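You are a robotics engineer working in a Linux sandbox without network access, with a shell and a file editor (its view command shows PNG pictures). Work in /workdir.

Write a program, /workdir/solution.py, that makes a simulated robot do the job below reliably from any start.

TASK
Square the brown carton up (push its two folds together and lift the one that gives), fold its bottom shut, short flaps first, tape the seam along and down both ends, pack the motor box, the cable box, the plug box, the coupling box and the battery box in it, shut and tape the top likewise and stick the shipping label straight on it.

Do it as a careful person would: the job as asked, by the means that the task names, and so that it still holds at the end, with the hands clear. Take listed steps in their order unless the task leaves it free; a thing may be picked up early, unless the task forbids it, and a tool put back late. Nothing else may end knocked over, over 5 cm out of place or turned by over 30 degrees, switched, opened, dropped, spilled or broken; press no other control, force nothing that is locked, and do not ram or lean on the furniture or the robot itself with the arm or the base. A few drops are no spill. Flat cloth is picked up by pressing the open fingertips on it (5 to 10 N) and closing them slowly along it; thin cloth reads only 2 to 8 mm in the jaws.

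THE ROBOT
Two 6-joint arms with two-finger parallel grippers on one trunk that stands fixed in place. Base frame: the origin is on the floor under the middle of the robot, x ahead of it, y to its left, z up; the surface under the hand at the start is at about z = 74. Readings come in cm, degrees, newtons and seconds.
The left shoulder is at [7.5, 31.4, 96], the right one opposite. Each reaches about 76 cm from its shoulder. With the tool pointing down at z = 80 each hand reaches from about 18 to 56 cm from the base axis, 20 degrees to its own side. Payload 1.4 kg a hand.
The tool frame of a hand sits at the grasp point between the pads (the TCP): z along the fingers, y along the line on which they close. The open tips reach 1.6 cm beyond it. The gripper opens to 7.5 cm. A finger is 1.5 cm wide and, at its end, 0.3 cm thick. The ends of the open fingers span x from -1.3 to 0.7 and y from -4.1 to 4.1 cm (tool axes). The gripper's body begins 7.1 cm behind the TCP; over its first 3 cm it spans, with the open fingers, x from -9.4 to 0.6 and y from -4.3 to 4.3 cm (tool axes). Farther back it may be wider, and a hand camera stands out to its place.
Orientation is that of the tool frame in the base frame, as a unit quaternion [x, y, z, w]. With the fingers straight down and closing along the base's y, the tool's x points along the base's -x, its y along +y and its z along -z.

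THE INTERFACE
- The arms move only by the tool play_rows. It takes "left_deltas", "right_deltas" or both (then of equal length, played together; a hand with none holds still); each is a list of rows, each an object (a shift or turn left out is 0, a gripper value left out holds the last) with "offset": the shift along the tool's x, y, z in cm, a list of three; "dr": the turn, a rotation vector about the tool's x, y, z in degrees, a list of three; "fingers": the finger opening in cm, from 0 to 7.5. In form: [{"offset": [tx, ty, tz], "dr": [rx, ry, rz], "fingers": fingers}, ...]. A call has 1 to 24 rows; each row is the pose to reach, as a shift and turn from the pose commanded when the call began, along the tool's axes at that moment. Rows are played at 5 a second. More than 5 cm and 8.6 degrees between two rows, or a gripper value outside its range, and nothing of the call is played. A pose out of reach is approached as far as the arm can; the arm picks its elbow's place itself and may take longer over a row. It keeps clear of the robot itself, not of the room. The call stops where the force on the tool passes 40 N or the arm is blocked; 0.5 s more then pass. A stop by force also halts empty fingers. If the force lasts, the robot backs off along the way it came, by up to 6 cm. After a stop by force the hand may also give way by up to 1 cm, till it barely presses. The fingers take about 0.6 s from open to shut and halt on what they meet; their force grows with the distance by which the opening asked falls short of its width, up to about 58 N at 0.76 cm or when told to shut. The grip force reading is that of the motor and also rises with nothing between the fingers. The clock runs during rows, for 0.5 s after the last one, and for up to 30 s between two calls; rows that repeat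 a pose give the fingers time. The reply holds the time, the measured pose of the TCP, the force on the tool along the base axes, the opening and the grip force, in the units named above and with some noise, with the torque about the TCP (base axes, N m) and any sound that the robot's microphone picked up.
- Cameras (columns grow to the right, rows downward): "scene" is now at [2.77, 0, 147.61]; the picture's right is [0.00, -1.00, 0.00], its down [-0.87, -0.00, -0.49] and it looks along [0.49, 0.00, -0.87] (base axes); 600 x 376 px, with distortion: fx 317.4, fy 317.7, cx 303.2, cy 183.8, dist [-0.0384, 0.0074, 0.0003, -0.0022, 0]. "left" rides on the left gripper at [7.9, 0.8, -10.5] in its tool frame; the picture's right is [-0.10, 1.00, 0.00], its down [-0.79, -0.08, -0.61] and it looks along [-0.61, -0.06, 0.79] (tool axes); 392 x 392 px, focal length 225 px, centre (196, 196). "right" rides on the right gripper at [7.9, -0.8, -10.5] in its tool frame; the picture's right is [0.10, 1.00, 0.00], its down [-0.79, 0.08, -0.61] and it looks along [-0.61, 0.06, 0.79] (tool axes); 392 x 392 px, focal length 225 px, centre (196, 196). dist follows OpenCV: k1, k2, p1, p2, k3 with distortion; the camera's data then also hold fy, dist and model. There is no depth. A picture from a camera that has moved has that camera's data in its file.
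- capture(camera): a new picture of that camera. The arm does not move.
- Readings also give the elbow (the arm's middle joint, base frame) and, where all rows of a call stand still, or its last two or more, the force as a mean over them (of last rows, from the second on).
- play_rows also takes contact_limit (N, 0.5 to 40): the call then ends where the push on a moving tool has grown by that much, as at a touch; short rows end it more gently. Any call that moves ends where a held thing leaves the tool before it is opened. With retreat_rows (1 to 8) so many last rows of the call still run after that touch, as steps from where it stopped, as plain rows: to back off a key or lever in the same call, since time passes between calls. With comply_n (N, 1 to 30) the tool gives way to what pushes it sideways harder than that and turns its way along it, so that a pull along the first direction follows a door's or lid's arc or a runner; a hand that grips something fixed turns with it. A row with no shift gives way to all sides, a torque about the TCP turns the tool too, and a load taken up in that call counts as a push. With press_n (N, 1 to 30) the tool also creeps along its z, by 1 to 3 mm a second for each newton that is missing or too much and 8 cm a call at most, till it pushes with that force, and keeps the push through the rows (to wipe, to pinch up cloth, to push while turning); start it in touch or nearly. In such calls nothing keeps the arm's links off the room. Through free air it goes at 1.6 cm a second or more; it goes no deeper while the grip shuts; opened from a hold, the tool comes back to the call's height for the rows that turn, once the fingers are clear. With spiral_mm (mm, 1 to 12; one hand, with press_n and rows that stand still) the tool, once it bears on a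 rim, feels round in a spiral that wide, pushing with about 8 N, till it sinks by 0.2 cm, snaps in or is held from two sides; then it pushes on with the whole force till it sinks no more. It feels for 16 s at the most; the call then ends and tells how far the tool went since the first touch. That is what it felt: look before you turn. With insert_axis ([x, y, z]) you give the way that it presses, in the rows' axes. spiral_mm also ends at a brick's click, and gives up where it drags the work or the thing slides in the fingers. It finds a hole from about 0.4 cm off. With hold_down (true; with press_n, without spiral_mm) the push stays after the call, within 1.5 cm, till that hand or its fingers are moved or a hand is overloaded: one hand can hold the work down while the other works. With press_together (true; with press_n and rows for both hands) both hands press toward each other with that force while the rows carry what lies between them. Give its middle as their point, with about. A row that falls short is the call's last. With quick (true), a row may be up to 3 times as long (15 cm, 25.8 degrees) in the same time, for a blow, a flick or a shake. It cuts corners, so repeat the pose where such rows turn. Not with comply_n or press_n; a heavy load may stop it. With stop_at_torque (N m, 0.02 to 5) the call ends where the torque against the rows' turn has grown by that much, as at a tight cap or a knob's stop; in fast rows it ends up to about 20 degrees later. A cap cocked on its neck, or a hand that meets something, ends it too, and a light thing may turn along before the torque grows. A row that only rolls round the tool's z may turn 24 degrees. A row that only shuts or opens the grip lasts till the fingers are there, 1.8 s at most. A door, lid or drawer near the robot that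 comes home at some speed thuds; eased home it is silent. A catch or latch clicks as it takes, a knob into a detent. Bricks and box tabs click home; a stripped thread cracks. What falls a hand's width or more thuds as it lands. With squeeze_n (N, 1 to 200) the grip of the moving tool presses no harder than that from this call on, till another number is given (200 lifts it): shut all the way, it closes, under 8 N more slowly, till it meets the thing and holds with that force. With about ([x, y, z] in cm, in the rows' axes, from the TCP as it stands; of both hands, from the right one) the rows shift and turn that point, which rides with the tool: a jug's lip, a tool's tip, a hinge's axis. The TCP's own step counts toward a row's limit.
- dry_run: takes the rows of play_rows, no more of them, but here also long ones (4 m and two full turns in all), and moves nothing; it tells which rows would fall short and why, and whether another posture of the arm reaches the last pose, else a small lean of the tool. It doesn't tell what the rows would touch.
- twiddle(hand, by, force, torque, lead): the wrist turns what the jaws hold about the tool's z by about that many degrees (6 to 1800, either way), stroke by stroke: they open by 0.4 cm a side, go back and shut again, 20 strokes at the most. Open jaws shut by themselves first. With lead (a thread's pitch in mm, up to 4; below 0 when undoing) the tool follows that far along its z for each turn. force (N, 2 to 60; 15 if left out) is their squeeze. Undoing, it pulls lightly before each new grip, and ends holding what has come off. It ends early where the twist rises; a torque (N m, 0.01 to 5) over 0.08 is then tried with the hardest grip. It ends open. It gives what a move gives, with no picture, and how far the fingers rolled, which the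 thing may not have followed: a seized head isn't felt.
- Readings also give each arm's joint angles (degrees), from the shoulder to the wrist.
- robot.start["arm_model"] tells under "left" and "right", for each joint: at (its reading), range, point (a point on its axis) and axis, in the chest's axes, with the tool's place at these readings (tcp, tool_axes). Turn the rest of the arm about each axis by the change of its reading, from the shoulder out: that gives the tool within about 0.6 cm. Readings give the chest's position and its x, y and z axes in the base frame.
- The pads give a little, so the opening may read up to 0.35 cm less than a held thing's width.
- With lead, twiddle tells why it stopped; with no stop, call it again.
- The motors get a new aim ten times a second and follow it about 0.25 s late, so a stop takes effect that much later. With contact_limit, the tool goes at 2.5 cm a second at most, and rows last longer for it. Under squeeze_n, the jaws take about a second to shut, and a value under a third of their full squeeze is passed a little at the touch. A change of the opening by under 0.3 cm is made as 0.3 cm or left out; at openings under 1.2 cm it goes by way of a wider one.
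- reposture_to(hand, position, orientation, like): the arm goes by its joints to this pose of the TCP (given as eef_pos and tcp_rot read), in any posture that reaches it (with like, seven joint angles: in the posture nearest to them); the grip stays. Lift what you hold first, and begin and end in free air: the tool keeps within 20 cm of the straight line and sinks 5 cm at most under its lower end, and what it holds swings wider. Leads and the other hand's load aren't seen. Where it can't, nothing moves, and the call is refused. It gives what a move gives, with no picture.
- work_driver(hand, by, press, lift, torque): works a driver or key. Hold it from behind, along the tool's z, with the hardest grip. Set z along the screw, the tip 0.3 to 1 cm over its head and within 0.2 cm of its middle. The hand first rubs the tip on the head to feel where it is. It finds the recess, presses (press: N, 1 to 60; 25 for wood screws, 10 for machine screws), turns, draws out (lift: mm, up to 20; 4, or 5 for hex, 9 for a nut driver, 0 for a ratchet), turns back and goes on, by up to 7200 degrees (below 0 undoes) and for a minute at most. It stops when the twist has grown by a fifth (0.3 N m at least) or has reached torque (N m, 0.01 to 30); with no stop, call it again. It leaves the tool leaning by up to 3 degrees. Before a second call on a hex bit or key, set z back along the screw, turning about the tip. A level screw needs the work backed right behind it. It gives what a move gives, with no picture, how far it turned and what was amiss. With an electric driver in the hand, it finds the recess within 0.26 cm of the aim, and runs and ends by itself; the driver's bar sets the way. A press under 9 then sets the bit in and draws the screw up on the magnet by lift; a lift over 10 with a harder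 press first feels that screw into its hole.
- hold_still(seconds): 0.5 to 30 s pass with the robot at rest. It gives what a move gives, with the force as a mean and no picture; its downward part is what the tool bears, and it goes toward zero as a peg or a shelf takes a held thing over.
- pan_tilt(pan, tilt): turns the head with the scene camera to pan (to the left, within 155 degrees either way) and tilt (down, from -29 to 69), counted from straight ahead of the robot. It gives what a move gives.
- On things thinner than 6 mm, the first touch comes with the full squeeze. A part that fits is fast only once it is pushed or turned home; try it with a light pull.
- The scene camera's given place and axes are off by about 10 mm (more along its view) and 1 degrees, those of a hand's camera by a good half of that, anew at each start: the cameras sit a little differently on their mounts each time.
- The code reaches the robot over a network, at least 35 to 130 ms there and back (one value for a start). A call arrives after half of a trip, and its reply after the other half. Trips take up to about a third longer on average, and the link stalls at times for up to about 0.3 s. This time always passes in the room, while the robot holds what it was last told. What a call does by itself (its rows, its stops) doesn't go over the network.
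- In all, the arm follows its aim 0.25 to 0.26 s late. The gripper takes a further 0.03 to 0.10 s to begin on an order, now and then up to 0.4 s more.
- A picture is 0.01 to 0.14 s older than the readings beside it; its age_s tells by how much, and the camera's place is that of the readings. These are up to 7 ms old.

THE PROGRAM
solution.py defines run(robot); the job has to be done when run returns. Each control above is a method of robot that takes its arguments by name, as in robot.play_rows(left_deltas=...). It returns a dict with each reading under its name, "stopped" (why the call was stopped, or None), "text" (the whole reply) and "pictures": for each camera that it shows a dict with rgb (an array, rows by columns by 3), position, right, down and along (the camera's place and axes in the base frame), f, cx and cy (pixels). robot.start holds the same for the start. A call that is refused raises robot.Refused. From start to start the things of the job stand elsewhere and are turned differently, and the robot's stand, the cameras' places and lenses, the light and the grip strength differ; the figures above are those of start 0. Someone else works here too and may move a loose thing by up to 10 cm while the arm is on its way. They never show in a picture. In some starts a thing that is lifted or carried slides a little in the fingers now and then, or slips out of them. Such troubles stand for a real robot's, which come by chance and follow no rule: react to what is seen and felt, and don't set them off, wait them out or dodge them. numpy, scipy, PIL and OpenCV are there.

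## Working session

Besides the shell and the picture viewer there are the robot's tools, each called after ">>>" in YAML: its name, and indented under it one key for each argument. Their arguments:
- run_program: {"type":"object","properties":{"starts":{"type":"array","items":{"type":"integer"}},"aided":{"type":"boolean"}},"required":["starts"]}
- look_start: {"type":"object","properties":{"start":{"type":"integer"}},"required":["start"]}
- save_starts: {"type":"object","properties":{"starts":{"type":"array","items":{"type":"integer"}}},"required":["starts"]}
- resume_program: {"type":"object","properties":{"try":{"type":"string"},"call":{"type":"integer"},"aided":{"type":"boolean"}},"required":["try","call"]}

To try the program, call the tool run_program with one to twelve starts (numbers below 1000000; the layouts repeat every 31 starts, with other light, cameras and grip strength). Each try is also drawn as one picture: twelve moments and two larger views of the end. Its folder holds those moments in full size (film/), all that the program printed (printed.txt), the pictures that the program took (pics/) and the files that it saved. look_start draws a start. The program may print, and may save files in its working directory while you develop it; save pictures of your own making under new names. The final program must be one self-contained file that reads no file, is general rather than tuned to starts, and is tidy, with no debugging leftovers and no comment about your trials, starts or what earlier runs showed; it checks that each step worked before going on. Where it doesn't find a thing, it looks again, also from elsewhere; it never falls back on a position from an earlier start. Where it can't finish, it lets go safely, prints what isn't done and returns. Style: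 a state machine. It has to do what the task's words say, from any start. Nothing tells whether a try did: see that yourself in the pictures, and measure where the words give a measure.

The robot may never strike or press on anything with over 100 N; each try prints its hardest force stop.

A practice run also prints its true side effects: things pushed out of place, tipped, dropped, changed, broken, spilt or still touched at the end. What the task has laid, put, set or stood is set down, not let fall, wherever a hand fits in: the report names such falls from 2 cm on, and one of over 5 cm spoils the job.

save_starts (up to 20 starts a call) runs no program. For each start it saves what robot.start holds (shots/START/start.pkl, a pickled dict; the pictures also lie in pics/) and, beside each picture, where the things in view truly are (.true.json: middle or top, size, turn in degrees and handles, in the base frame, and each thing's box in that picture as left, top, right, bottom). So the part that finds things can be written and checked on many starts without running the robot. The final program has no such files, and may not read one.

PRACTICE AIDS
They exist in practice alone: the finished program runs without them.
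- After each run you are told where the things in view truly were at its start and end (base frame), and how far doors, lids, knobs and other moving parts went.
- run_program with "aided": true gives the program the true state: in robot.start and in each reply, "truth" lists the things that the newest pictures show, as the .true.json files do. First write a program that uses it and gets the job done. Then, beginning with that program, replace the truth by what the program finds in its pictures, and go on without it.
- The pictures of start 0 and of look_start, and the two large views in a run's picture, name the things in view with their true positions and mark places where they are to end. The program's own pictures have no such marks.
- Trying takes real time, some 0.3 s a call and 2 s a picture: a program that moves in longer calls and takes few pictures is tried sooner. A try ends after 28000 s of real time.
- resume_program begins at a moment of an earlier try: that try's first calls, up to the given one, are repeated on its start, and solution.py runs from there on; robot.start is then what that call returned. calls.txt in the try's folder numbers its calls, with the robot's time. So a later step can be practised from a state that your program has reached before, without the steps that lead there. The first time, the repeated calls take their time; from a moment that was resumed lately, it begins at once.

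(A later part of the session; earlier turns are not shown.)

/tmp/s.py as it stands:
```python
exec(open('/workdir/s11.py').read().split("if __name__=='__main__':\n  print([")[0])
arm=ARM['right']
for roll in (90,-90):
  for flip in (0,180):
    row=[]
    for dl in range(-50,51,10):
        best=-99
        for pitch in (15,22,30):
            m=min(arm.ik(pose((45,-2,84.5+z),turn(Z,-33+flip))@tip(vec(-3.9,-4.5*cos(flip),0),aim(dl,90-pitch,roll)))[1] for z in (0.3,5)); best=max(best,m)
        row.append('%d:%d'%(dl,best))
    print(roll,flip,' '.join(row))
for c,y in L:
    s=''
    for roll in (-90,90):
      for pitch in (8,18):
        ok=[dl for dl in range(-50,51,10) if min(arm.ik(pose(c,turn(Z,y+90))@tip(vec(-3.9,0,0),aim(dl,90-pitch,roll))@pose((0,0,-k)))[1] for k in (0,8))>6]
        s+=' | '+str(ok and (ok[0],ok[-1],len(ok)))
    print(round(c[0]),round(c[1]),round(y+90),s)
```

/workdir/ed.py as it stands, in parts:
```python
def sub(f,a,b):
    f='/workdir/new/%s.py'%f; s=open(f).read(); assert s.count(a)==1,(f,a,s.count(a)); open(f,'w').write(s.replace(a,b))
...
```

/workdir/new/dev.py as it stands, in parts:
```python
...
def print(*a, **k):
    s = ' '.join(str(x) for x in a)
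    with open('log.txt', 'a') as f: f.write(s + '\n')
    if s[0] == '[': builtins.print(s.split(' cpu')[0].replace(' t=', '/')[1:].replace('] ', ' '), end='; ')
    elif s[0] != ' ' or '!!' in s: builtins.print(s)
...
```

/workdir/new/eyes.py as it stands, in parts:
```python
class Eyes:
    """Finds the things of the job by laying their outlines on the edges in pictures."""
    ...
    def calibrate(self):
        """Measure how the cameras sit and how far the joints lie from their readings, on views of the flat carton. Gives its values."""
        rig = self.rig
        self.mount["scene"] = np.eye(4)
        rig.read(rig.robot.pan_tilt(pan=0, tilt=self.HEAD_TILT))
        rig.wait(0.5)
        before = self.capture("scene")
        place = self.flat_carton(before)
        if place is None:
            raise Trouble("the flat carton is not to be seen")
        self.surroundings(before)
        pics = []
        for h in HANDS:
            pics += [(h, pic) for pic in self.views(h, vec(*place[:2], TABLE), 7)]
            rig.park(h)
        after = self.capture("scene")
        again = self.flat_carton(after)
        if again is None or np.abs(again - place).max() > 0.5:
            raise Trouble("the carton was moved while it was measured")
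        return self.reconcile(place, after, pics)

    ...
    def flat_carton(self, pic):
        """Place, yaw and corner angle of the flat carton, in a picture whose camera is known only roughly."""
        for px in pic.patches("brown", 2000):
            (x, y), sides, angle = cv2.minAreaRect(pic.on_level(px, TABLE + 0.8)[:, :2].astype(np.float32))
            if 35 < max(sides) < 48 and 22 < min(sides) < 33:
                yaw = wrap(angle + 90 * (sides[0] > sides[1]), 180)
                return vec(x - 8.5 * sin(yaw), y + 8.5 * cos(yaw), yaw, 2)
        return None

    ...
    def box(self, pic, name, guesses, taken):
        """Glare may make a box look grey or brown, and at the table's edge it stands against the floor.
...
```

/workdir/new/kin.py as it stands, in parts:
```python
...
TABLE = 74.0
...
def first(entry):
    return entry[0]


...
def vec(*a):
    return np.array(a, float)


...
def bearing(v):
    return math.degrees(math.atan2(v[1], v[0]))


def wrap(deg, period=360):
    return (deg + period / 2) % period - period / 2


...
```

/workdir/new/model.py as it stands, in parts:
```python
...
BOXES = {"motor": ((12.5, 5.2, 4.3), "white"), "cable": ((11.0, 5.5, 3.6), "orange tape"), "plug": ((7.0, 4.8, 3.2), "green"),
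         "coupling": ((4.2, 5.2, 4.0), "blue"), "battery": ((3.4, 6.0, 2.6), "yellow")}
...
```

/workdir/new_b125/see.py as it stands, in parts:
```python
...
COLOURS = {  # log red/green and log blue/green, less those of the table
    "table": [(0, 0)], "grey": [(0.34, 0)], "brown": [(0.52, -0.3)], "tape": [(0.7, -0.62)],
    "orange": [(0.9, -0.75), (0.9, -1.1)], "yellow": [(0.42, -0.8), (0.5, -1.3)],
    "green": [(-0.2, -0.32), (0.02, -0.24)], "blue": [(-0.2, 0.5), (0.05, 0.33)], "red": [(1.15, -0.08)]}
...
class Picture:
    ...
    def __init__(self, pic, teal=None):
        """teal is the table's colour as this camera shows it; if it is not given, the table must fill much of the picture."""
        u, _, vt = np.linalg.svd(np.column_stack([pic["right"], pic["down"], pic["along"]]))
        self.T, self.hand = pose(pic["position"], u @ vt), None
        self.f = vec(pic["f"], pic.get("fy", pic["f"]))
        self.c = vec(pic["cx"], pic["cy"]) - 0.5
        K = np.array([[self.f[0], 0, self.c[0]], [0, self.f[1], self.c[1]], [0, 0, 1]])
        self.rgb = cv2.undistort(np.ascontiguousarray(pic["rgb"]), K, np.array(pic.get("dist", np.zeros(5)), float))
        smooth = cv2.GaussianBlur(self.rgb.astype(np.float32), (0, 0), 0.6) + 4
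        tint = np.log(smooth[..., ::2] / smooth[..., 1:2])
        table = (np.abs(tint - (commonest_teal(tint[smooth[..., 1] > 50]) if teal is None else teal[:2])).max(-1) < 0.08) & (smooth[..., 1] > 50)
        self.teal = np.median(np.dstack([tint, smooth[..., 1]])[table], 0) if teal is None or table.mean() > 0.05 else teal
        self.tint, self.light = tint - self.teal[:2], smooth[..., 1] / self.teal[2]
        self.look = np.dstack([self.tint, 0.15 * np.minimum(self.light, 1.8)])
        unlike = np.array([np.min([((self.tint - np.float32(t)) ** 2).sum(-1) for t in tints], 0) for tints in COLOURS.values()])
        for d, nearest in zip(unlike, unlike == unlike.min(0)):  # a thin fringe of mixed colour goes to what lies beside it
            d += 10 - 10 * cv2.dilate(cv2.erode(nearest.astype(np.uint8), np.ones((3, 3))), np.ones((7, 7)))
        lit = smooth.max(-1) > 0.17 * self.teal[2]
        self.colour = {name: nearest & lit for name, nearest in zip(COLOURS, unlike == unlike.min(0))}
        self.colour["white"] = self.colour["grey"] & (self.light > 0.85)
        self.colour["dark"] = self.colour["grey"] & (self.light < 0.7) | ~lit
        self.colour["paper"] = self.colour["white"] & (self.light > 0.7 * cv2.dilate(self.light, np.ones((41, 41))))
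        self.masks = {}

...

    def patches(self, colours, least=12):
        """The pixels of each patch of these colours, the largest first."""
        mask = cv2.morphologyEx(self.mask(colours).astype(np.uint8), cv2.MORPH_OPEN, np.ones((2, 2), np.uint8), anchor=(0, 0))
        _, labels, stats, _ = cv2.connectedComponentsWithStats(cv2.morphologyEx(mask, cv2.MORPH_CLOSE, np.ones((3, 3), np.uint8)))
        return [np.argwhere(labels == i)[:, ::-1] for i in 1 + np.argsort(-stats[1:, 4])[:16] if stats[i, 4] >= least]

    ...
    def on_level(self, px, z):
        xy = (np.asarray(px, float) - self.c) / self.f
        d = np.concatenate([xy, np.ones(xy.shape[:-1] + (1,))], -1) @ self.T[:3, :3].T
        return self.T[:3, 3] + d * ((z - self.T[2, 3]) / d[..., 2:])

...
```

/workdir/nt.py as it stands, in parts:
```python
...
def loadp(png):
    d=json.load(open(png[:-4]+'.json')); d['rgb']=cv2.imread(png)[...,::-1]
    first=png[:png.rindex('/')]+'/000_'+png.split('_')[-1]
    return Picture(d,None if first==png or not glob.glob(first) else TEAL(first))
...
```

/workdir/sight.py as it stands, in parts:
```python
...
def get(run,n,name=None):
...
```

```bash
cd /workdir; cat new/bench.py
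```

```text
class Bench:
    """Keeps track of the things on the table, picks them up and sets them down."""
    LOOKOUTS = {"left": ((35, 35), (55, 35), (60, 12), (30, 12)), "right": ((38, -38), (62, -35), (50, -12))}

    def __init__(self, robot):
        self.rig = Rig(robot)
        self.eyes = Eyes(self.rig)
        self.room = self.rig.room
        self.place, self.seen = {}, []
        self.hold = None
        self.stance, self.carton = "lying", None

    def blocks(self, name, T):
        return [block(T, self.eyes.size[name])] if name in BOXES else gun_blocks(T) if name == "gun" else feeder_blocks(T)

    def note(self, name, T):
        self.place[name] = T
        self.room.things[name] = self.blocks(name, T)

    def shape(self, values):
        return lying_blocks(values) if self.stance == "lying" else standing_blocks(values, self.stance)

    def note_carton(self, values, stance=None):
        self.stance, self.carton = stance or self.stance, vec(*values)
        self.room.things["carton"] = self.shape(self.carton)

    def note_flaps(self, **angles):
        self.note_carton([*self.carton[:4]] + [angles.get(flap, now) for flap, now in zip(FLAPS, self.carton[4:])])

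    def frame(self):
        return lying(*self.carton) if self.stance == "lying" else standing(self.carton, self.stance)

    def spot(self, pic, name, anywhere=True):
        """Look for a thing in the picture, first where it was, and note it if it is there."""
        if name == "carton":
            spread, angles = ((3, 3, 8, 20), (85, 45, 5)) if self.stance == "lying" else ((3, 3, 8, 3) + (8,) * 4, (90, 120, 60))
            values = self.eyes.carton(pic, self.shape, self.carton, spread, angles * anywhere)
            if values is not None:
                self.note_carton(values)
            return values is not None
        T = self.eyes.thing(pic, name, self.place[name]) if name in self.place else None
        if T is None and anywhere:
            T = self.eyes.thing(pic, name, taken=self.room.blocks(("table", "trunk", "unknown", name)))
        if T is not None:
            self.note(name, T)
        return T is not None

    def look(self, *names):
        """Look over the table with the arms aside. What the head misses of the things named, a hand looks for."""
        self.rig.park()
        pic = self.eyes.capture("scene")
        self.seen = [name for name in dict.fromkeys(("carton", *names, *self.place)) if self.spot(pic, name)]
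        for name in (name for name in names if name not in self.seen):
            hand = "right" if name in ("gun", "label") else "left"
            last = self.frame() if name == "carton" else self.place.get(name)
            targets = ([] if last is None else [last[:2, 3]]) + list(self.LOOKOUTS[hand])
            views = (pic for p in targets for pic in self.eyes.views(hand, vec(*p, TABLE + 3), 2))
            if not any(self.spot(pic, name) for pic in views):
                raise Trouble("the %s is not to be seen" % name)
        return self.frame()

    def approach(self, goals, fingers):
        """Bring the hands near the carton, and see that it is still where it was."""
        before, C = self.carton, self.frame()
        self.rig.reach(goals, fingers)
        if not self.spot(self.eyes.capture("scene"), "carton", False) or not near(C, self.frame(), 1.1, 5):
            raise Trouble("the carton is no longer where it was")
        self.note_carton(before)

    def confirm(self, hand, name):
        """The pose of a thing as a hand sees it from near by; it must still be about where it was."""
        before = self.place[name]
        if not self.spot(self.eyes.capture(hand), name) or not near(before, self.place[name], 3, 15):
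            raise Trouble("the %s is no longer where it was" % name)
        return self.place[name]

    def pick(self, hand, name, grip, width, squeeze, way=None):
        """Grip a thing after a close look. grip is the tool's pose in the thing's frame, way the shift from which it comes in."""
        rig = self.rig
        way = -7 * grip[:3, 2] if way is None else way
        opening = min(width + 3.3, 7.5) if width else 5.5
        rig.reach({hand: self.place[name] @ pose(way) @ grip}, {hand: opening})
        T = self.confirm(hand, name)
        rig.follow({hand: [T @ pose(0.55 * way) @ grip]})
        rig.settle(hand)
        rig.follow({hand: [T @ grip]}, step=1)
        rig.grip(hand, 0, 6, squeeze_n=squeeze)
        if abs(rig.opening[hand] + 0.1 - width) > 0.55:
            rig.grip(hand, opening)
            rig.follow({hand: [T @ pose(way) @ grip]})
            raise Trouble("the fingers have missed the %s" % name)
        if width:
            del self.room.things[name]
            self.carry(hand, name, grip, self.place.pop(name))
            rig.follow({hand: [up(T @ grip, 0.8), up(T @ pose(0.3 * way) @ grip, 3)]}, step=1)

    def carry(self, hand, name, grip, source):
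        self.hold = (hand, name, grip, source)
        balls, centre, point = (GUN_BALLS, 2.5 * X, ROLLER) if name == "gun" else (box_balls(self.eyes.size[name]), NONE, NONE)
        B = inv(grip)
        self.rig.carry(hand, placed(B, balls), WEIGHT[name], apply(B, centre), apply(B, point))

    def regauge(self, most):
        """See how the thing sits in the fingers now, and give that grip. It may have moved by most (cm, degrees)."""
        hand, name, grip, source = self.hold
        seen = self.eyes.held(hand, name, grip)
        if seen is not None:
            self.carry(hand, name, seen, source)
            if not near(grip, seen, *most):
                raise Trouble("the %s has slid in the fingers" % name)
        return self.hold[2]

    def lower(self, T):
        """Set the held thing down at T, from just above, and open the fingers a little."""
        rig = self.rig
        hand, name, grip, _ = self.hold
        rig.follow({hand: [up(T @ grip, 1.2)]}, step=1)
        rig.settle(hand)
        rig.follow({hand: [T @ grip]}, step=0.4)
        rig.carry(hand)
        rig.press({hand: -Z})
        self.hold = None
        rig.grip(hand, rig.opening[hand] + 0.9)

    def put(self, T):
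        """Set the held thing down on the table."""
        rig = self.rig
        hand, name, grip, _ = self.hold
        rig.travel({hand: up(T @ pose(-2 * grip[:3, 2]) @ grip, 3)})
        self.lower(T)
        self.note(name, T)
        rig.grip(hand, rig.opening[hand] + 1.5, 2)
        rig.follow({hand: [back(T @ grip, 6)]})

    def let_go(self):
        """After trouble: take the empty hands away, then set down what is held."""
        rig = self.rig
        empty = [h for h in HANDS if not self.hold or h != self.hold[0]]
        for h in empty:
            rig.carry(h)
            rig.grip(h, max(rig.opening[h], 1.5), 2)
            rig.back_off(h)
        if not self.hold:
            return rig.park()
        hand, name, _, source = self.hold
        rig.back_off(hand)
        with contextlib.suppress(Trouble):
            rig.park(*empty)
        if rig.opening[hand] > 1:
            self.put(source)
        self.hold = None
        self.note(name, source)
        self.let_go()
```

```bash
cd /workdir; cat nt.py; cat ed.py; cat ck.py; ls runs | tail -20; ls shots | head -50; python3 sight.py 136_start38 320:motor -c
```

```text
import json, pickle, glob, time, warnings
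for _f in ('kin','room','see','model','rig','eyes','bench','job'): exec(compile(open('/workdir/new/%s.py'%_f).read(),_f,'exec'))
np.set_printoptions(precision=2, suppress=True, linewidth=170)
def loadp(png):
    d=json.load(open(png[:-4]+'.json')); d['rgb']=cv2.imread(png)[...,::-1]
    first=png[:png.rindex('/')]+'/000_'+png.split('_')[-1]
    return Picture(d,None if first==png or not glob.glob(first) else TEAL(first))
import functools
TEAL=functools.cache(lambda f: loadp(f).teal)
def overlay(pic,px,S=3,im=None,col=(255,0,255)):
    im=cv2.resize(pic.rgb[...,::-1],None,fx=S,fy=S,interpolation=cv2.INTER_CUBIC) if im is None else im
    ends,t,n=pic.outline(px,2)
    for p in between(px,ends,t): cv2.circle(im,tuple(int(round(v)) for v in (p+0.5)*S-0.5),1,col,-1)
    return im
_st=pickle.load(open('/workdir/shots/17/start.pkl','rb'))
ARM={h:Arm(_st['arm_model'][h],np.array(_st['chest position'])) for h in HANDS}
def sub(f,a,b):
    f='/workdir/new/%s.py'%f; s=open(f).read(); assert s.count(a)==1,(f,a,s.count(a)); open(f,'w').write(s.replace(a,b))
def cut(f,a,b,new):
    f='/workdir/new/%s.py'%f; s=open(f).read(); assert s.count(a)==1,(f,a,s.count(a)); i=s.index(a); j=s.index(b,i+1) if b else len(s); open(f,'w').write(s[:i]+new+s[j:])
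"""load a checkpointed Job offline: job = load('095_start34', 'tape_bottom')"""
from nt import *
import io, glob
def jobs(run):
    class U(pickle.Unpickler):
        def persistent_load(s, k): return None if k == 'robot' else globals()[k]
    out = []
    with open(glob.glob('runs/%s*/log3.pkl' % run)[0], 'rb') as f:
        while True:
            try: k, n, data = pickle.load(f)
            except EOFError: return out
            out.append((n, U(io.BytesIO(data)).load()))
def load(run, state, i=0): return [j for n, j in jobs(run) if j.state == state or n == state][i]
131_start41
132_start42
133_start31
133_start32
133_start33
133_start34
133_start47
133_start48
133_start49
133_start50
134_start32
135_start32
136_start35
136_start36
136_start37
136_start38
136_start39
136_start40
136_start43
136_start78
0
1
10
100
101
102
103
104
105
106
107
108
109
11
110
111
112
12
13
14
15
16
17
18
19
2
3
31
32
33
34
35
36
37
38
39
4
40
41
42
43
44
45
46
47
48
49
5
50
6
```

View /workdir/view/a.png

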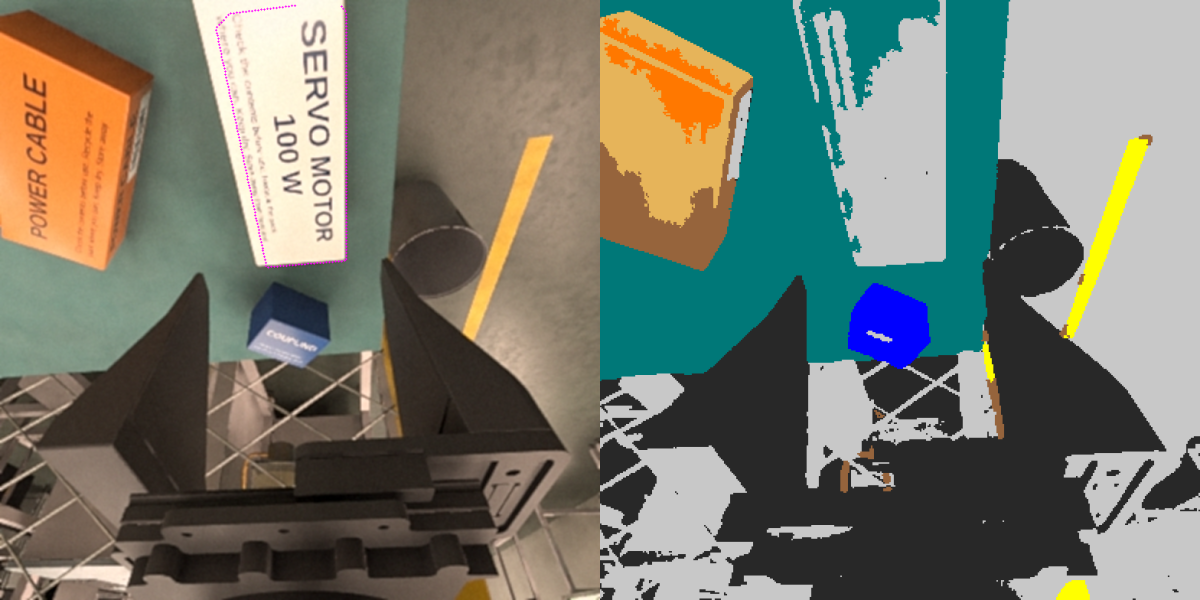

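```bash
cd /workdir; cat > a_.py <<'E'
from sight import *
pic,R=get('136_start38',320,'motor')
print(pic.teal)
for p in ((140,20),(150,60),(160,120),(210,20),(200,150),(120,120),(240,100),(60,200)): print(p,pic.rgb[p[1],p[0]],pic.tint[p[1],p[0]],pic.light[p[1],p[0]])
# brightest table-classed pixels in many pictures
import random
fs=glob.glob('runs/13[36]_*/pics/*.png'); random.seed(1); random.shuffle(fs)
for f in fs[:60]:
    p=loadp(f); m=p.colour['table']; s=cv2.erode(m.astype(np.uint8),np.ones((5,5)))>0
    if s.sum()>100: print(f[5:],p.teal, np.percentile(p.light[s],(50,95,99.5)), np.percentile(p.rgb.min(-1)[s],(50,99.5)))
E
python3 a_.py
```

```text
[ -0.15  -0.13 128.49]
(140, 20) [253 248 230] [0.17 0.05] 1.9623648
(150, 60) [255 248 229] [0.18 0.05] 1.9397078
(160, 120) [255 249 222] [0.17 0.01] 1.9631804
(210, 20) [222 205 194] [0.22 0.07] 1.5729508
(200, 150) [255 239 209] [ 0.21 -0.01] 1.8892477
(120, 120) [108 125 110] [ 0. -0.] 1.0039908
(240, 100) [ 99 117 101] [-0.02 -0.02] 0.9479325
(60, 200) [133 157 139] [-0.02  0.01] 1.2485291
136_start36/pics/503_scene.png [ -0.4   -0.   132.69] [1.   1.08 1.11] [84. 97.]
133_start31/pics/323_scene.png [ -0.33  -0.02 132.57] [1.   1.09 1.12] [ 90. 105.]
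136_start40/pics/277_scene.png [ -0.35  -0.   144.96] [1.   1.14 1.19] [ 98. 121.]
136_start43/pics/354_scene.png [ -0.3   -0.07 142.14] [1.   1.07 1.1 ] [101. 113.]
136_start43/pics/171_scene.png [ -0.3   -0.06 140.52] [1.   1.1  1.14] [100. 115.]
136_start43/pics/512_scene.png [ -0.3   -0.06 144.79] [1.   1.06 1.09] [103. 114.]
136_start36/pics/379_left.png [ -0.37  -0.02 120.72] [1.   1.13 1.25] [ 80. 102.]
136_start37/pics/696_scene.png [ -0.35  -0.02 167.76] [1.   1.11 1.15] [115. 136.]
136_start35/pics/026_left.png [ -0.33  -0.01 163.89] [1.   1.21 1.31] [112. 163.]
136_start40/pics/232_scene.png [ -0.34  -0.   139.49] [1.01 1.2  1.24] [ 95. 122.]
133_start49/pics/483_left.png [ -0.38  -0.06 150.27] [1.   1.07 1.1 ] [ 98. 110.]
133_start47/pics/266_scene.png [ -0.41  -0.   143.37] [1.   1.06 1.08] [ 91. 101.]
133_start31/pics/036_left.png [ -0.34  -0.04 142.12] [1.   1.11 1.16] [ 96. 117.]
136_start39/pics/405_scene.png [ -0.37   0.   137.86] [1.   1.09 1.11] [ 91. 104.]
136_start37/pics/241_scene.png [ -0.34  -0.02 159.35] [1.   1.17 1.2 ] [110. 134.]
133_start50/pics/055_right.png [ -0.42   0.03 102.09] [1.   1.07 1.1 ] [63. 74.]
136_start78/pics/055_right.png [ -0.48   0.03 145.87] [1.   1.05 1.07] [86. 96.]
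136_start35/pics/406_scene.png [ -0.48   0.07 154.29] [1.01 1.15 1.19] [ 91. 115.]
136_start37/pics/074_scene.png [ -0.35  -0.02 167.07] [1.   1.13 1.16] [114. 136.]
136_start39/pics/602_scene.png [ -0.37   0.   141.44] [1.   1.07 1.09] [ 92. 104.]
136_start35/pics/035_left.png [ -0.34  -0.01 143.89] [0.98 1.08 1.11] [ 95. 114.]
136_start43/pics/245_scene.png [ -0.29  -0.07 129.77] [1.   1.12 1.15] [ 93. 107.]
133_start34/pics/049_right.png [ -0.34   0.01 121.06] [1.   1.07 1.1 ] [82. 96.]
136_start39/pics/134_left.png [ -0.35  -0.   118.38] [1.   1.16 1.21] [ 78. 102.]
136_start39/pics/407_left.png [ -0.36  -0.   139.35] [1.   1.1  1.11] [ 93. 110.]
136_start43/pics/000_scene.png [ -0.3   -0.07 129.09] [1.   1.09 1.12] [ 92. 104.]
136_start36/pics/079_right.png [ -0.35  -0.03 118.18] [1.   1.11 1.18] [79. 95.]
136_start40/pics/244_scene.png [ -0.34   0.   140.24] [1.   1.19 1.23] [ 96. 122.]
133_start33/pics/200_scene.png [ -0.28  -0.06 148.72] [1.   1.16 1.19] [108. 133.]
136_start35/pics/529_left.png [ -0.37  -0.02 141.99] [1.   1.12 1.19] [ 95. 117.]
133_start33/pics/553_scene.png [ -0.27  -0.06 147.95] [1.   1.16 1.19] [108. 133.]
136_start37/pics/558_scene.png [ -0.34  -0.02 161.25] [1.   1.16 1.2 ] [111. 136.]
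136_start78/pics/021_left.png [ -0.36  -0.02 164.49] [1.   1.06 1.1 ] [109. 129.]
133_start34/pics/104_left.png [ -0.35   0.02 148.08] [1.   1.11 1.14] [100. 115.]
133_start48/pics/357_scene.png [ -0.44   0.02 127.54] [1.   1.09 1.11] [78. 90.]
133_start48/pics/581_scene.png [ -0.44   0.02 129.41] [1.   1.08 1.11] [79. 91.]
133_start34/pics/045_right.png [ -0.33   0.01 137.65] [1.   1.09 1.14] [ 93. 117.]
133_start50/pics/422_left.png [ -0.38  -0.   123.59] [1.   1.1  1.13] [81. 93.]
136_start35/pics/693_right.png [ -0.42   0.03 155.82] [1.   1.05 1.08] [ 98. 110.]
133_start34/pics/022_left.png [ -0.35   0.02 149.59] [1.   1.13 1.15] [100. 119.]
133_start34/pics/484_left.png [ -0.35   0.02 158.02] [1.   1.09 1.12] [108. 125.]
133_start33/pics/663_scene.png [ -0.27  -0.06 146.98] [1.   1.17 1.2 ] [107. 133.]
133_start32/pics/100_left.png [ -0.36  -0.02 109.1 ] [1.   1.16 1.19] [72. 88.]
133_start34/pics/414_left.png [ -0.36   0.02 144.57] [1.   1.18 1.25] [ 96. 129.]
133_start47/pics/183_left.png [ -0.39  -0.03 119.36] [1.   1.1  1.13] [77. 90.]
136_start39/pics/266_scene.png [ -0.37   0.   134.99] [1.   1.1  1.13] [ 89. 103.]
133_start49/pics/525_scene.png [ -0.33  -0.08 137.7 ] [1.   1.14 1.17] [ 94. 114.]
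136_start38/pics/364_left.png [ -0.19  -0.12 168.17] [1.   1.08 1.1 ] [136. 154.]
136_start37/pics/703_right.png [ -0.29  -0.06 164.67] [1.   1.14 1.17] [118. 143.]
133_start50/pics/432_left.png [ -0.35   0.   132.35] [1.   1.05 1.08] [ 89. 101.]
133_start32/pics/032_left.png [ -0.33  -0.01 124.55] [1.   1.15 1.23] [ 85. 112.]
133_start48/pics/555_scene.png [ -0.45   0.02 132.31] [1.   1.07 1.09] [80. 92.]
136_start37/pics/345_scene.png [ -0.34  -0.02 164.73] [1.   1.13 1.17] [113. 136.]
133_start48/pics/608_scene.png [ -0.45   0.02 131.81] [1.   1.07 1.1 ] [80. 93.]
133_start31/pics/000_scene.png [ -0.33  -0.02 112.18] [1.01 1.09 1.11] [76. 87.]
136_start39/pics/100_scene.png [ -0.38   0.   141.89] [1.   1.07 1.09] [ 93. 105.]
136_start37/pics/304_right.png [ -0.3   -0.06 167.36] [0.71 0.72 0.77] [ 90.  103.8]
133_start31/pics/659_scene.png [ -0.34  -0.02 136.76] [1.   1.09 1.11] [ 93. 107.]
136_start36/pics/049_right.png [ -0.35  -0.03 120.04] [1.   1.13 1.17] [80. 96.]
133_start47/pics/374_right.png [ -0.33  -0.03 146.61] [0.99 1.11 1.14] [ 99. 122.]
```

```bash
cd /workdir; cat > e_.py <<'E'
from ed import *
sub('see',"""        for d, nearest in zip(unlike, unlike == unlike.min(0)):  # a thin""","""        unlike[list(COLOURS).index("grey")] -= (self.light > 1.35) & (smooth.min(-1) > 205)  # overexposed white has lost its tint
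        for d, nearest in zip(unlike, unlike == unlike.min(0)):  # a thin""")
sub('see','''    def patches(self, colours, least=12):
        """The pixels of each patch of these colours, the largest first."""
        mask = cv2.morphologyEx(self.mask(colours).astype(np.uint8), cv2.MORPH_OPEN, np.ones((2, 2), np.uint8), anchor=(0, 0))
        _, labels, stats, _ = cv2.connectedComponentsWithStats(cv2.morphologyEx(mask, cv2.MORPH_CLOSE, np.ones((3, 3), np.uint8)))
''','''    def patches(self, colours, least=12, width=1):
        """The pixels of each patch of these colours, the largest first; without the parts that are narrower than width."""
        mask = cv2.morphologyEx(self.mask(colours).astype(np.uint8), cv2.MORPH_OPEN, np.ones((2, 2), np.uint8), anchor=(0, 0))
        mask = cv2.morphologyEx(mask, cv2.MORPH_CLOSE, np.ones((3, 3), np.uint8))
        mask = cv2.morphologyEx(mask, cv2.MORPH_OPEN, cv2.getStructuringElement(cv2.MORPH_ELLIPSE, (width, width)))
        _, labels, stats, _ = cv2.connectedComponentsWithStats(mask)
''')
E
python3 e_.py
cat > a_.py <<'E'
from sight import *
E_=Eyes.__new__(Eyes); E_.size={n:s for n,(s,_) in BOXES.items()}
pic,R=get('136_start38',320,'motor'); pic.hand=np.eye(4)
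print(R[-1][6]['motor'][:3,3])
T=E_.box(pic,'motor',[(31,48,bearing(R[-1][6]['motor'][:3,0]))],()); print(T[:3,3],bearing(T[:3,0]))
def fc(pic,w):
    out=[]
    for px in pic.patches("brown", 2000, w):
        (x, y), sides, angle = cv2.minAreaRect(pic.on_level(px, TABLE + 0.8)[:, :2].astype(np.float32))
        out.append(vec(x,y,max(sides),min(sides),wrap(angle + 90 * (sides[0] > sides[1]), 180)).round(1))
    return out[:1]
for d in sorted(glob.glob('runs/13[36]_*')):
    fs=sorted(glob.glob(d+'/pics/*scene.png'))[1:3]
    for f in fs:
        p=loadp(f); print(f[5:16],*[fc(p,w) for w in (1,9,21)])
E
python3 a_.py; grep -n "motor" runs/136_start38/log.txt | head
```

```text
[30.35 49.77 74.18]
[30.55 48.05 76.25] 88.61007038293585
133_start31 [array([39. , -3.8, 42.7, 28.6, 15.4])] [array([39. , -3.9, 42.6, 28.6, 15.4])] [array([39.1, -4. , 42.3, 28.6, 15.4])]
133_start31 [array([39. , -3.8, 42.7, 28.6, 15.6])] [array([39. , -3.9, 42.6, 28.6, 15.6])] [array([39.1, -4. , 42.3, 28.6, 15.3])]
133_start32 [array([36. ,  1.4, 41.7, 28.2, 25.8])] [array([36.1,  1.4, 41.6, 28.2, 25.6])] [array([36.1,  1.4, 41.6, 28.2, 25.6])]
133_start32 [array([36. ,  1.4, 41.7, 28.2, 25.8])] [array([36.1,  1.4, 41.7, 28.2, 25.6])] [array([36.1,  1.4, 41.7, 28.2, 25.6])]
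133_start33 [array([38.4, -9.8, 42.2, 28.4, -1.8])] [array([38.4, -9.8, 42.2, 28.4, -1.8])] [array([38.4, -9.8, 42.2, 28.4, -1.8])]
133_start33 [array([38.4, -9.8, 42.2, 28.4, -1.9])] [array([38.4, -9.8, 42.2, 28.4, -1.9])] [array([38.4, -9.8, 42.2, 28.4, -1.9])]
133_start34 [array([45.1, -5.8, 41.5, 27.7, 26.9])] [array([45.1, -5.8, 41.5, 27.7, 26.9])] [array([45.1, -5.8, 41.5, 27.7, 26.9])]
133_start34 [array([45.1, -5.8, 41.5, 27.7, 27.4])] [array([45.1, -5.8, 41.5, 27.7, 27.3])] [array([45.1, -5.8, 41.5, 27.7, 27.3])]
133_start47 [array([ 44.1, -15.2,  43.7,  29.5,   2.6])] [array([ 44.1, -15. ,  43.3,  29.5,   2.6])] [array([ 44.1, -14.9,  43.2,  29.5,   2.5])]
133_start47 [array([ 44.1, -15.1,  43.6,  29.5,   2.6])] [array([ 44.1, -14.9,  43.2,  29.5,   2.6])] [array([ 44.1, -14.9,  43.2,  29.5,   2.5])]
133_start48 [array([38.4,  0.6, 41.4, 27.8,  0. ])] [array([38.4,  0.6, 41.4, 27.8,  0. ])] [array([38.4,  0.6, 41.4, 27.8,  0. ])]
133_start48 [array([38.4,  0.6, 41.4, 27.8,  0. ])] [array([38.4,  0.6, 41.4, 27.8,  0. ])] [array([38.4,  0.6, 41.4, 27.8,  0. ])]
133_start49 [array([50.7,  2.9, 41.7, 28.5, 10.4])] [array([50.7,  2.9, 41.7, 28.5, 11. ])] [array([50.7,  2.9, 41.7, 28.5, 11. ])]
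133_start49 [array([50.7,  2.9, 41.7, 28.5, 10.4])] [array([50.7,  2.9, 41.7, 28.5, 10.7])] [array([50.7,  2.9, 41.7, 28.4, 10.7])]
133_start50 [array([46.9, -2.5, 42.1, 28.6,  0.1])] [array([46.9, -2.5, 42.1, 28.6,  0.1])] [array([46.9, -2.5, 42.1, 28.6,  0.1])]
133_start50 [array([46.9, -2.5, 42.1, 28.6,  0.1])] [array([46.9, -2.5, 42.1, 28.6,  0.1])] [array([46.9, -2.5, 42.1, 28.6,  0.1])]
136_start35 [array([ 46.1, -12.2,  41.2,  28.1, -14.4])] [array([ 46.1, -12.2,  41.3,  28. , -13.8])] [array([ 46.1, -12.2,  41.3,  28. , -13.8])]
136_start35 [array([ 46.1, -12.2,  41.2,  28.1, -14.4])] [array([ 46.1, -12.2,  41.2,  28. , -13.9])] [array([ 46.1, -12.2,  41.2,  28. , -13.9])]
136_start36 [array([ 49.8, -10.8,  41.8,  28.4,  17.6])] [array([ 49.8, -10.8,  41.8,  28.4,  17.6])] [array([ 49.8, -10.8,  41.8,  28.4,  17.5])]
136_start36 [array([ 49.8, -10.8,  41.8,  28.4,  17.6])] [array([ 49.8, -10.8,  41.8,  28.4,  17.6])] [array([ 49.8, -10.8,  41.8,  28.4,  17.5])]
136_start37 [array([ 35.3, -12.8,  42.2,  28.5, -21.1])] [array([ 35.3, -12.8,  42.2,  28.5, -21.2])] [array([ 35.3, -12.8,  42.2,  28.5, -21.2])]
136_start37 [array([ 35.3, -12.9,  42.2,  28.5, -21.3])] [array([ 35.3, -12.9,  42.2,  28.5, -21.3])] [array([ 35.3, -12.9,  42.2,  28.5, -21.2])]
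136_start38 [array([ 48.4,   2. ,  41.1,  28. , -15.7])] [array([ 48.4,   2. ,  41.1,  28. , -15.7])] [array([ 48.4,   2. ,  41.1,  28. , -15.7])]
136_start38 [array([ 48.4,   2. ,  41.1,  28. , -15.7])] [array([ 48.4,   2. ,  41.1,  28. , -15.7])] [array([ 48.4,   2. ,  41.1,  28. , -15.7])]
136_start39 [array([ 37. ,  -0.9,  40. ,  27.1, -15. ])] [array([ 37. ,  -0.9,  39.9,  27.1, -14.7])] [array([ 37. ,  -0.9,  39.9,  27.1, -14.7])]
136_start39 [array([ 37.1,  -0.9,  40. ,  27.1, -15.1])] [array([ 37.1,  -0.9,  40. ,  27.1, -15.1])] [array([ 37.1,  -0.9,  40. ,  27.1, -14.9])]
136_start40 [array([ 36.1, -13.6,  42.2,  28.8, -29.1])] [array([ 36.1, -13.6,  42.2,  28.8, -29.1])] [array([ 36.1, -13.6,  42.2,  28.8, -29.1])]
136_start40 [array([ 36.1, -13.6,  42.2,  28.8, -29.1])] [array([ 36.1, -13.6,  42.2,  28.8, -29.1])] [array([ 36.1, -13.6,  42.2,  28.8, -29.1])]
136_start43 [array([ 42.5,  -9.2,  41.9,  28.2, -28.2])] [array([ 42.6,  -9.1,  41.7,  28.2, -28.2])] [array([ 42.6,  -9. ,  41.6,  28.2, -28.2])]
136_start43 [array([ 42.5,  -9.3,  42.2,  28.2, -28.2])] [array([ 42.6,  -9. ,  41.6,  28.2, -28.1])] [array([ 42.6,  -9. ,  41.6,  28.2, -28.1])]
136_start78 [array([ 43. , -21.9,  58.1,  32.9,  12.6])] [array([ 41.8, -15.4,  42. ,  28. ,   3.5])] [array([ 41.8, -15.4,  41.9,  28. ,   3.5])]
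136_start78 [array([ 42.2, -17. ,  45.2,  28.7,   3.9])] [array([ 41.8, -15.4,  42. ,  28. ,   3.5])] [array([ 41.8, -15.4,  41.9,  28. ,   3.7])]
72:   332 held motor [ 0.9  0.  -1.4] [  0.1 -24.6   0.4] q0.79
73:Could not pack the boxes: the motor has slid in the fingers.
78:   369 held motor [ 0.9  0.  -1.4] [  0.1 -22.1   0.4] q0.79
79:Could not pack the boxes: the motor has slid in the fingers.
85:Could not pack the boxes: the motor is no longer where it was.
90:Could not pack the boxes: the motor is no longer where it was.
95:Could not pack the boxes: the motor is no longer where it was.
```

```bash
cd /workdir; cat > e_.py <<'E'
from ed import *
sub('eyes','pic.patches("brown", 2000):','pic.patches("brown", 2000, 21):')
sub('eyes','np.abs(again - place).max() > 0.5:','np.abs(again - place).max() > 1.2:')
E
python3 e_.py; sed -n 1,260p new/job.py
```

```text
def flap_path(C, flap, keys, angles, force, along=0):
    """Poses and pushes that fold a flap through these angles.

    keys give, for some angles, the fingertips' distance from the hinge and their heading, lean and roll."""
    out, distance, hinge = FLAPS[flap]
    poses, pushes = [], []
    for angle in angles:
        r, heading, lean, roll = (np.interp(angle, [key[0] for key in keys], column) for column in np.array(keys).T[1:])
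        face = out * cos(angle) + Z * sin(angle)
        p = out * distance + Z * hinge + r * (Z * cos(angle) - out * sin(angle)) + 0.25 * face + along * X
        poses.append(C @ tip(p, aim(heading, lean, roll)))
        pushes.append(-C[:3, :3] @ face * force * np.clip(angle / 20 + 0.15, 0, 1))
    return poses, pushes


def box_grip(size, lean, offset, heading=0):
    """The tool's pose in a box's frame."""
    depth = min(0.7 + 0.02 * lean, size[2] - 2.1)
    return pose(turn(Z, heading) @ vec(offset, 0, size[2] / 2 - depth), aim(heading, lean))


def box_grips(size, leans):
    """The grips that fit a box, each with its width."""
    return [(box_grip(size, lean, offset, 90 * k), size[1 - k % 2]) for k in range(4) if size[1 - k % 2] < 6.1
            for lean in leans for offset in {0, -max(size[k % 2] / 2 - 2.5, 0)}]


def gun_grip(lean, along, depth, heading):
    """The tool's pose in the gun's frame, on the handle, with the fingers leaning toward the nose."""
    R = turn(Y, -lean) @ aim(heading, 0)
    return pose(vec(along, HANDLE[1], 0) + R[:, 2] * depth, R)


class Job:
    """The state machine. A state is a method that does one step, checks it and gives the next state."""
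    STATES = {"calibrate": "measure the cameras and the arms", "survey": "find the things",
              "stage_gun": "lay the tape gun ready", "clear": "make room for the carton", "slide": "slide the flat carton to its place",
              "square": "square the carton up", "turn_over": "stand the carton bottom up", "true_up": "make its corners square",
              "bottom_short": "fold the bottom's short flaps", "bottom_long": "fold the bottom's long flaps", "tape_bottom": "tape the bottom",
              "turn_upright": "turn the carton upright", "pack": "pack the boxes",
              "top_short": "fold the top's short flaps", "top_long": "fold the top's long flaps", "tape_top": "tape the top",
              "label": "stick the label on", "rub_label": "rub the label down", "return_gun": "put the tape gun back"}
    TRIES = 6

    # Where the carton is worked on (x, y, yaw).
    OPENING, ACROSS, TAPING, PACKING, LABELLING = (41, 0, 2), (42, 0, -90), (45, -2, -33), (42.5, 0, -34), (48, 3, 25)
    TAPING_GRIP = gun_grip(15, -5.3, 1.2, 180)
    GUN_GRIPS = [gun_grip(lean, along, 0.6, heading) for lean, along, heading in
                 ((0, -6.5, 0), (0, -6.5, 180), (20, -6, 0), (-20, -7.5, 180), (35, -5.5, 0), (-33, -9, 180), (48, -5.5, 0), (-45, -12, 180))]

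    # Corner angle, push, right tip below its fold, left tip up its wall, and the hands' leans.
    SQUARING = [(5, 9, 0, 0, 56, 0), (8, 14, 0, 0, 56, 0), (15, 19, 0, 0, 56, 0), (22, 9, 0, 0, 54, 0), (32, 6, 0, 0, 50, 0),
                (45, 4, 0.5, 0, 46, 0), (60, 3, 1.5, 0, 44, 0), (75, 3, 2.5, 0, 40, 0), (80, 2, 2.5, 1.5, 38, 0), (90, 2, 2.5, 2, 40, 0),
                (105, 3, 3, 4, 52, 10), (120, 3, 3, 5, 62, 20), (137, 6, 3, 6, 68, 25), (120, 1, 3, 5, 62, 20), (100, 0, 3, 5, 62, 10)]

    # A box's place in the carton (x, y), its tilt toward the middle as it goes in, and the lean and offset of its grip.
    SLOTS = {"motor": (-3.6, 4.9, 17, 8, 4.1), "cable": (-4.7, -4.4, 15, 4, 3.6), "plug": (7.3, 5.1, 20, 33, -1.3),
             "coupling": (3.7, -3.5, 13, 20, 0), "battery": (8.4, -4.3, 20, 39, -0.7)}

    def __init__(self, robot):
        self.bench = Bench(robot)
        self.rig, self.eyes, self.room = self.bench.rig, self.bench.eyes, self.bench.room
        self.gun_home = self.gun_ready = None
        self.packed = []
        self.state, self.failures = "calibrate", collections.Counter()

    def run(self):
        while self.state != "done":
            self.step()
            if self.failures[self.state] >= self.TRIES:
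                names = list(self.STATES)
                print("Not done:", "; ".join(self.STATES[name] for name in names[names.index(self.state):]))
                return
        print("The carton is packed, taped and labelled.")

    def step(self):
        try:
            if self.bench.hold:
                self.bench.let_go()
            self.state = getattr(self, self.state)()
        except Trouble as trouble:
            print("Could not %s: %s." % (self.STATES[self.state], trouble))
            self.failures[self.state] += 1
            for _ in range(3):
                with contextlib.suppress(Trouble):
                    self.bench.let_go()
                    break

    # Making ready

    def calibrate(self):
        self.room.things["unknown"] = [block(pose((60, 0, TABLE + 4)), (90, 130, 8)), block(pose((80, 0, TABLE + 16)), (28, 130, 32))]
        self.rig.park()
        self.bench.note_carton(self.eyes.calibrate(), "lying")
        return "survey"

    def survey(self):
        self.eyes.surroundings(self.eyes.capture("scene"))
        self.bench.look("gun", "label", *BOXES)
        del self.room.things["unknown"]
        return "stage_gun"

    def site(self):
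        """Balls that cover the room which the carton and the hands need until the carton stands."""
        frames, ways = self.sliding()
        sheet = np.array([(x, y, 2, 2.5) for x in np.linspace(-12.5, 12.5, 8) for y in np.linspace(-28.5, 12, 13)])
        hands = [self.lane(paths[h], 0, h, 0.7) for paths in (ways, self.squaring(*self.OPENING, 0)[0]) for h in HANDS]
        return np.vstack([placed(F, sheet) for F in frames] + hands + [(*self.PACKING[:2], TABLE, 19)])

    def elbow_room(self, name, T, site):
        """The gap from a thing at T to the site, and its least gap to another thing or the table's edge."""
        blocks = self.bench.blocks(name, T)
        points = corners(blocks[:1] if name == "gun" else blocks)[0]
        balls = GUN_BALLS if name == "gun" else box_balls(self.eyes.size[name])
        others = leeway(placed(T, balls), self.room.blocks(("table", "trunk", "carton", name)))
        return leeway(site, blocks), min(others, min(map(self.eyes.inside_table, points)) + 1)

    def stage_gun(self):
        """Turn the gun so that the right hand can take it as it must for taping."""
        bench = self.bench
        bench.look("gun", "carton")
        site = self.site()

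        def merit(G):
            free, apart = self.elbow_room("gun", G, site)
            if min(free, apart) < 0:
                return min(free, apart) - 200
            poses = [back(G @ grip, way) for grip in (self.GUN_GRIPS[0], self.TAPING_GRIP) for way in (0, 7)]
            return self.rig.rate("right", poses, 5.5, ["gun"]) + 3 * min(free, 2) + 3 * min(apart, 4)
        self.gun_ready = max((flat(x, y, yaw, GUN_HEIGHT) for x in range(28, 53, 3) for y in range(-55, -30, 3) for yaw in range(35, 80, 10)), key=merit)
        self.move_gun(self.gun_ready, 3, 12)
        return "clear"

    def gun_way(self, goal):
        """How to take the gun, its grip then, and where to lay it: at its goal or, if no one grip serves both places, part of the way round.

        A far gun is taken with the fingers tilted about its handle, and turns with them as they shut."""
        def rate(T):
            return min(self.rig.rate("right", [T, back(T, 7)], 5.5, ["gun"]), 12)
        ways = [(rate(self.bench.place["gun"] @ taking) - 0.1 * i - abs(tilt) / 4, taking, grip) for i, grip in enumerate(self.GUN_GRIPS)
                for tilt in (0, -24, 24) for taking in [pose(HANDLE, turn(X, tilt)) @ pose(-HANDLE) @ grip]]
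        stops = [flat(x, y, bearing(goal[:3, 0]) + off, GUN_HEIGHT) for off in (0, -40, 40, -80, 80, -120, 120) for x in (38, 44, 32) for y in (-45, -52, -38)]
        for G in [goal] + [G for G in stops if leeway(placed(G, GUN_BALLS), self.room.blocks(("table", "gun"))) > 1]:
            for merit, taking, grip in sorted(ways, key=first, reverse=True):
                if merit > -6 and rate(G @ grip) > 3:
                    return taking, grip, G
        raise Trouble("the gun cannot be got at")

    def move_gun(self, goal, *tolerance):
        bench = self.bench
        for _ in range(4):
            bench.look("gun")
            if self.gun_home is not None and near(bench.place["gun"], goal, *tolerance):
                return
            taking, grip, stop = self.gun_way(goal)
            bench.pick("right", "gun", taking, 2.1, 200)
            bench.carry("right", "gun", grip, bench.hold[3])
            if self.gun_home is None:
                self.gun_home = bench.hold[3]
            bench.put(stop)
        raise Trouble("the gun does not lie as it is put")

    def clear(self):
        """Move the boxes that lie where the carton is made, or that it would cut off from the left arm."""
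        bench = self.bench
        bench.look("carton")
        site = self.site()
        needed = [name for name in BOXES if self.elbow_room(name, bench.place[name], site)[0] < 0]
        far = [name for name in BOXES if self.distance(name) > 55 or bench.place[name][1, 3] < 22]
        if self.rearrange({*needed, *far}, BOXES, site):
            self.failures["clear"] += 0.2
            return "clear"
        if needed:
            raise Trouble("the %s box cannot be got at" % needed[0])
        return "square" if self.laid_out() else "slide"

    def distance(self, name):
        return np.linalg.norm((self.bench.place[name][:3, 3] - self.rig.arm["left"].base)[:2])

    def rearrange(self, astray, loose, site):
        """Move one of the boxes astray, or a loose one that lies in the hand's lane to them. Tells whether there was a way to."""
        place, lanes, drawings = self.bench.place, {}, {}
        for name in sorted(astray, key=self.distance):
            grips = self.grips(name, [name]) or self.grips(name, BOXES)
            if grips:
                lanes[name] = self.lane([back(place[name] @ grips[0][0], way) for way in (0, 3.5, 7)], 7.5)
            elif drawing := self.drawing(name):
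                path, route = drawings[name] = drawing
                lanes[name] = np.vstack([self.lane(path, 0)] + [placed(B, box_balls(self.eyes.size[name]), 1.2) for B in route[1:]])
        for name in sorted(loose, key=self.distance):
            others = [lane for other, lane in lanes.items() if other != name]
            if name in astray or any(self.elbow_room(name, place[name], lane)[0] < 0 for lane in others):
                if self.restage(name, np.vstack([site] + others)):
                    return True
        for name, (path, route) in drawings.items():
            if leeway(lanes[name], self.room.blocks(("table", "trunk", "carton", name))) > -0.9:
                self.draw_in(name, path, route[-1])
                return True
        return any(self.restage(name, site) for name in sorted(astray, key=self.distance))

    def lane(self, path, opening, hand="left", swell=1.0):
        centres, radii = self.room.balls(hand, np.array([self.rig.solve(hand, T) for T in path]), opening)
        return np.vstack([np.column_stack([row, radii + swell]) for row in centres])

    def packing_grip(self, name, B):
        """How well a box at B can be taken as it must be for its slot when its turn comes, and its frame the better way round."""
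        size, gone = self.eyes.size[name], list(BOXES)[:list(BOXES).index(name) + 1]
        grip = box_grip(size, *self.SLOTS[name][3:])
        frames = [B @ flat(0, 0, yaw, 0) for yaw in (0, 180)]
        rates = [self.rig.rate("left", [F @ grip, back(F @ grip, 7)], min(size[1] + 3.3, 7.5), gone) for F in frames]
        return max(rates), frames[int(np.argmax(rates))], grip

    def rate_grip(self, B, grip, width, skip):
        T = B @ grip
        return self.rig.rate("left", [T, back(T, 7), up(back(T, 2), 3)], min(width + 3.3, 7.5), skip)

    def spare_reach(self, name, B):
        return max(self.rig.arm["left"].ik(B @ grip)[1] for grip, _ in box_grips(self.eyes.size[name], (15, 30, 40)))

    def grips(self, name, skip):
        """The grips with which a box can be taken where it lies, each with its width, the best first."""
        arm, B = self.rig.arm["left"], self.bench.place[name]
        farther = pose(1.5 * unit(B[:3, 3] - arm.base)) @ B
        grips = [grip for grip in box_grips(self.eyes.size[name], (-30, -15, 0, 15, 30, 40, 45)) if arm.ik(farther @ grip[0])[1] > 0]
        rated = [(self.rate_grip(B, *grip, skip), grip) for grip in grips]
        return [grip for rate, grip in sorted(rated, key=lambda r: 2 * np.linalg.norm(r[1][0][:2, 3]) - r[0]) if rate > 5]

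    def restage(self, name, site):
        """Set a box down where it is out of the way and can be taken for packing. Tells whether there was a way to."""
        bench, base = self.bench, self.rig.arm["left"].base
        grips, spots = self.grips(name, [name])[:6], []
        for r, angle, yaw in itertools.product(range(21, 55, 3), range(-8, 66, 6), range(-60, 91, 30)) if grips else ():
            S = box_pose((*(base + turn(Z, angle) @ (r * X))[:2], angle + yaw), self.eyes.size[name])
            free, apart = self.elbow_room(name, S, site)
            if free > 1.2 and apart > 1.5 and S[1, 3] > 24:
                rate = self.packing_grip(name, S)[0]
                spots.append((min(rate, 20) / 3 + min(apart, 5) + 0.5 * min(free, 3) - abs(yaw) / 45 - gap(bench.place[name], S)[0] / 25, rate, S))
        for _, rate, S in sorted(spots, key=lambda spot: -spot[0]):
            for (grip, width), yaw in itertools.product(grips, (0, 180)) if rate > 8 else ():
                if self.rate_grip(S @ flat(0, 0, yaw, 0), grip, width, [name]) > 8:
                    bench.pick("left", name, grip, width, 35)
                    bench.regauge((3, 25))
                    bench.put(S @ flat(0, 0, yaw, 0))
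                    return True
        return False

    def route(self, name, veer, steps):
        """The poses of a box that is drawn toward the left arm, veering for the first steps, till it can be gripped or meets the carton."""
        route, points = [self.bench.place[name]], box_balls(self.eyes.size[name])[:, :3]
        least = min(distances(apply(route[0], points), self.room.things["carton"]).min() - 0.1, 1.3)
        while len(route) < 3 or len(route) < 14 and self.spare_reach(name, route[-1]) < 16:
            heading = bearing(route[-1][:3, 3] - self.rig.arm["left"].base) + veer * (len(route) <= steps)
            B = pose(turn(Z, heading) @ X * -2) @ route[-1]
            if distances(apply(B, points), self.room.things["carton"]).min() < least:
                break
            route.append(B)
        return route
```

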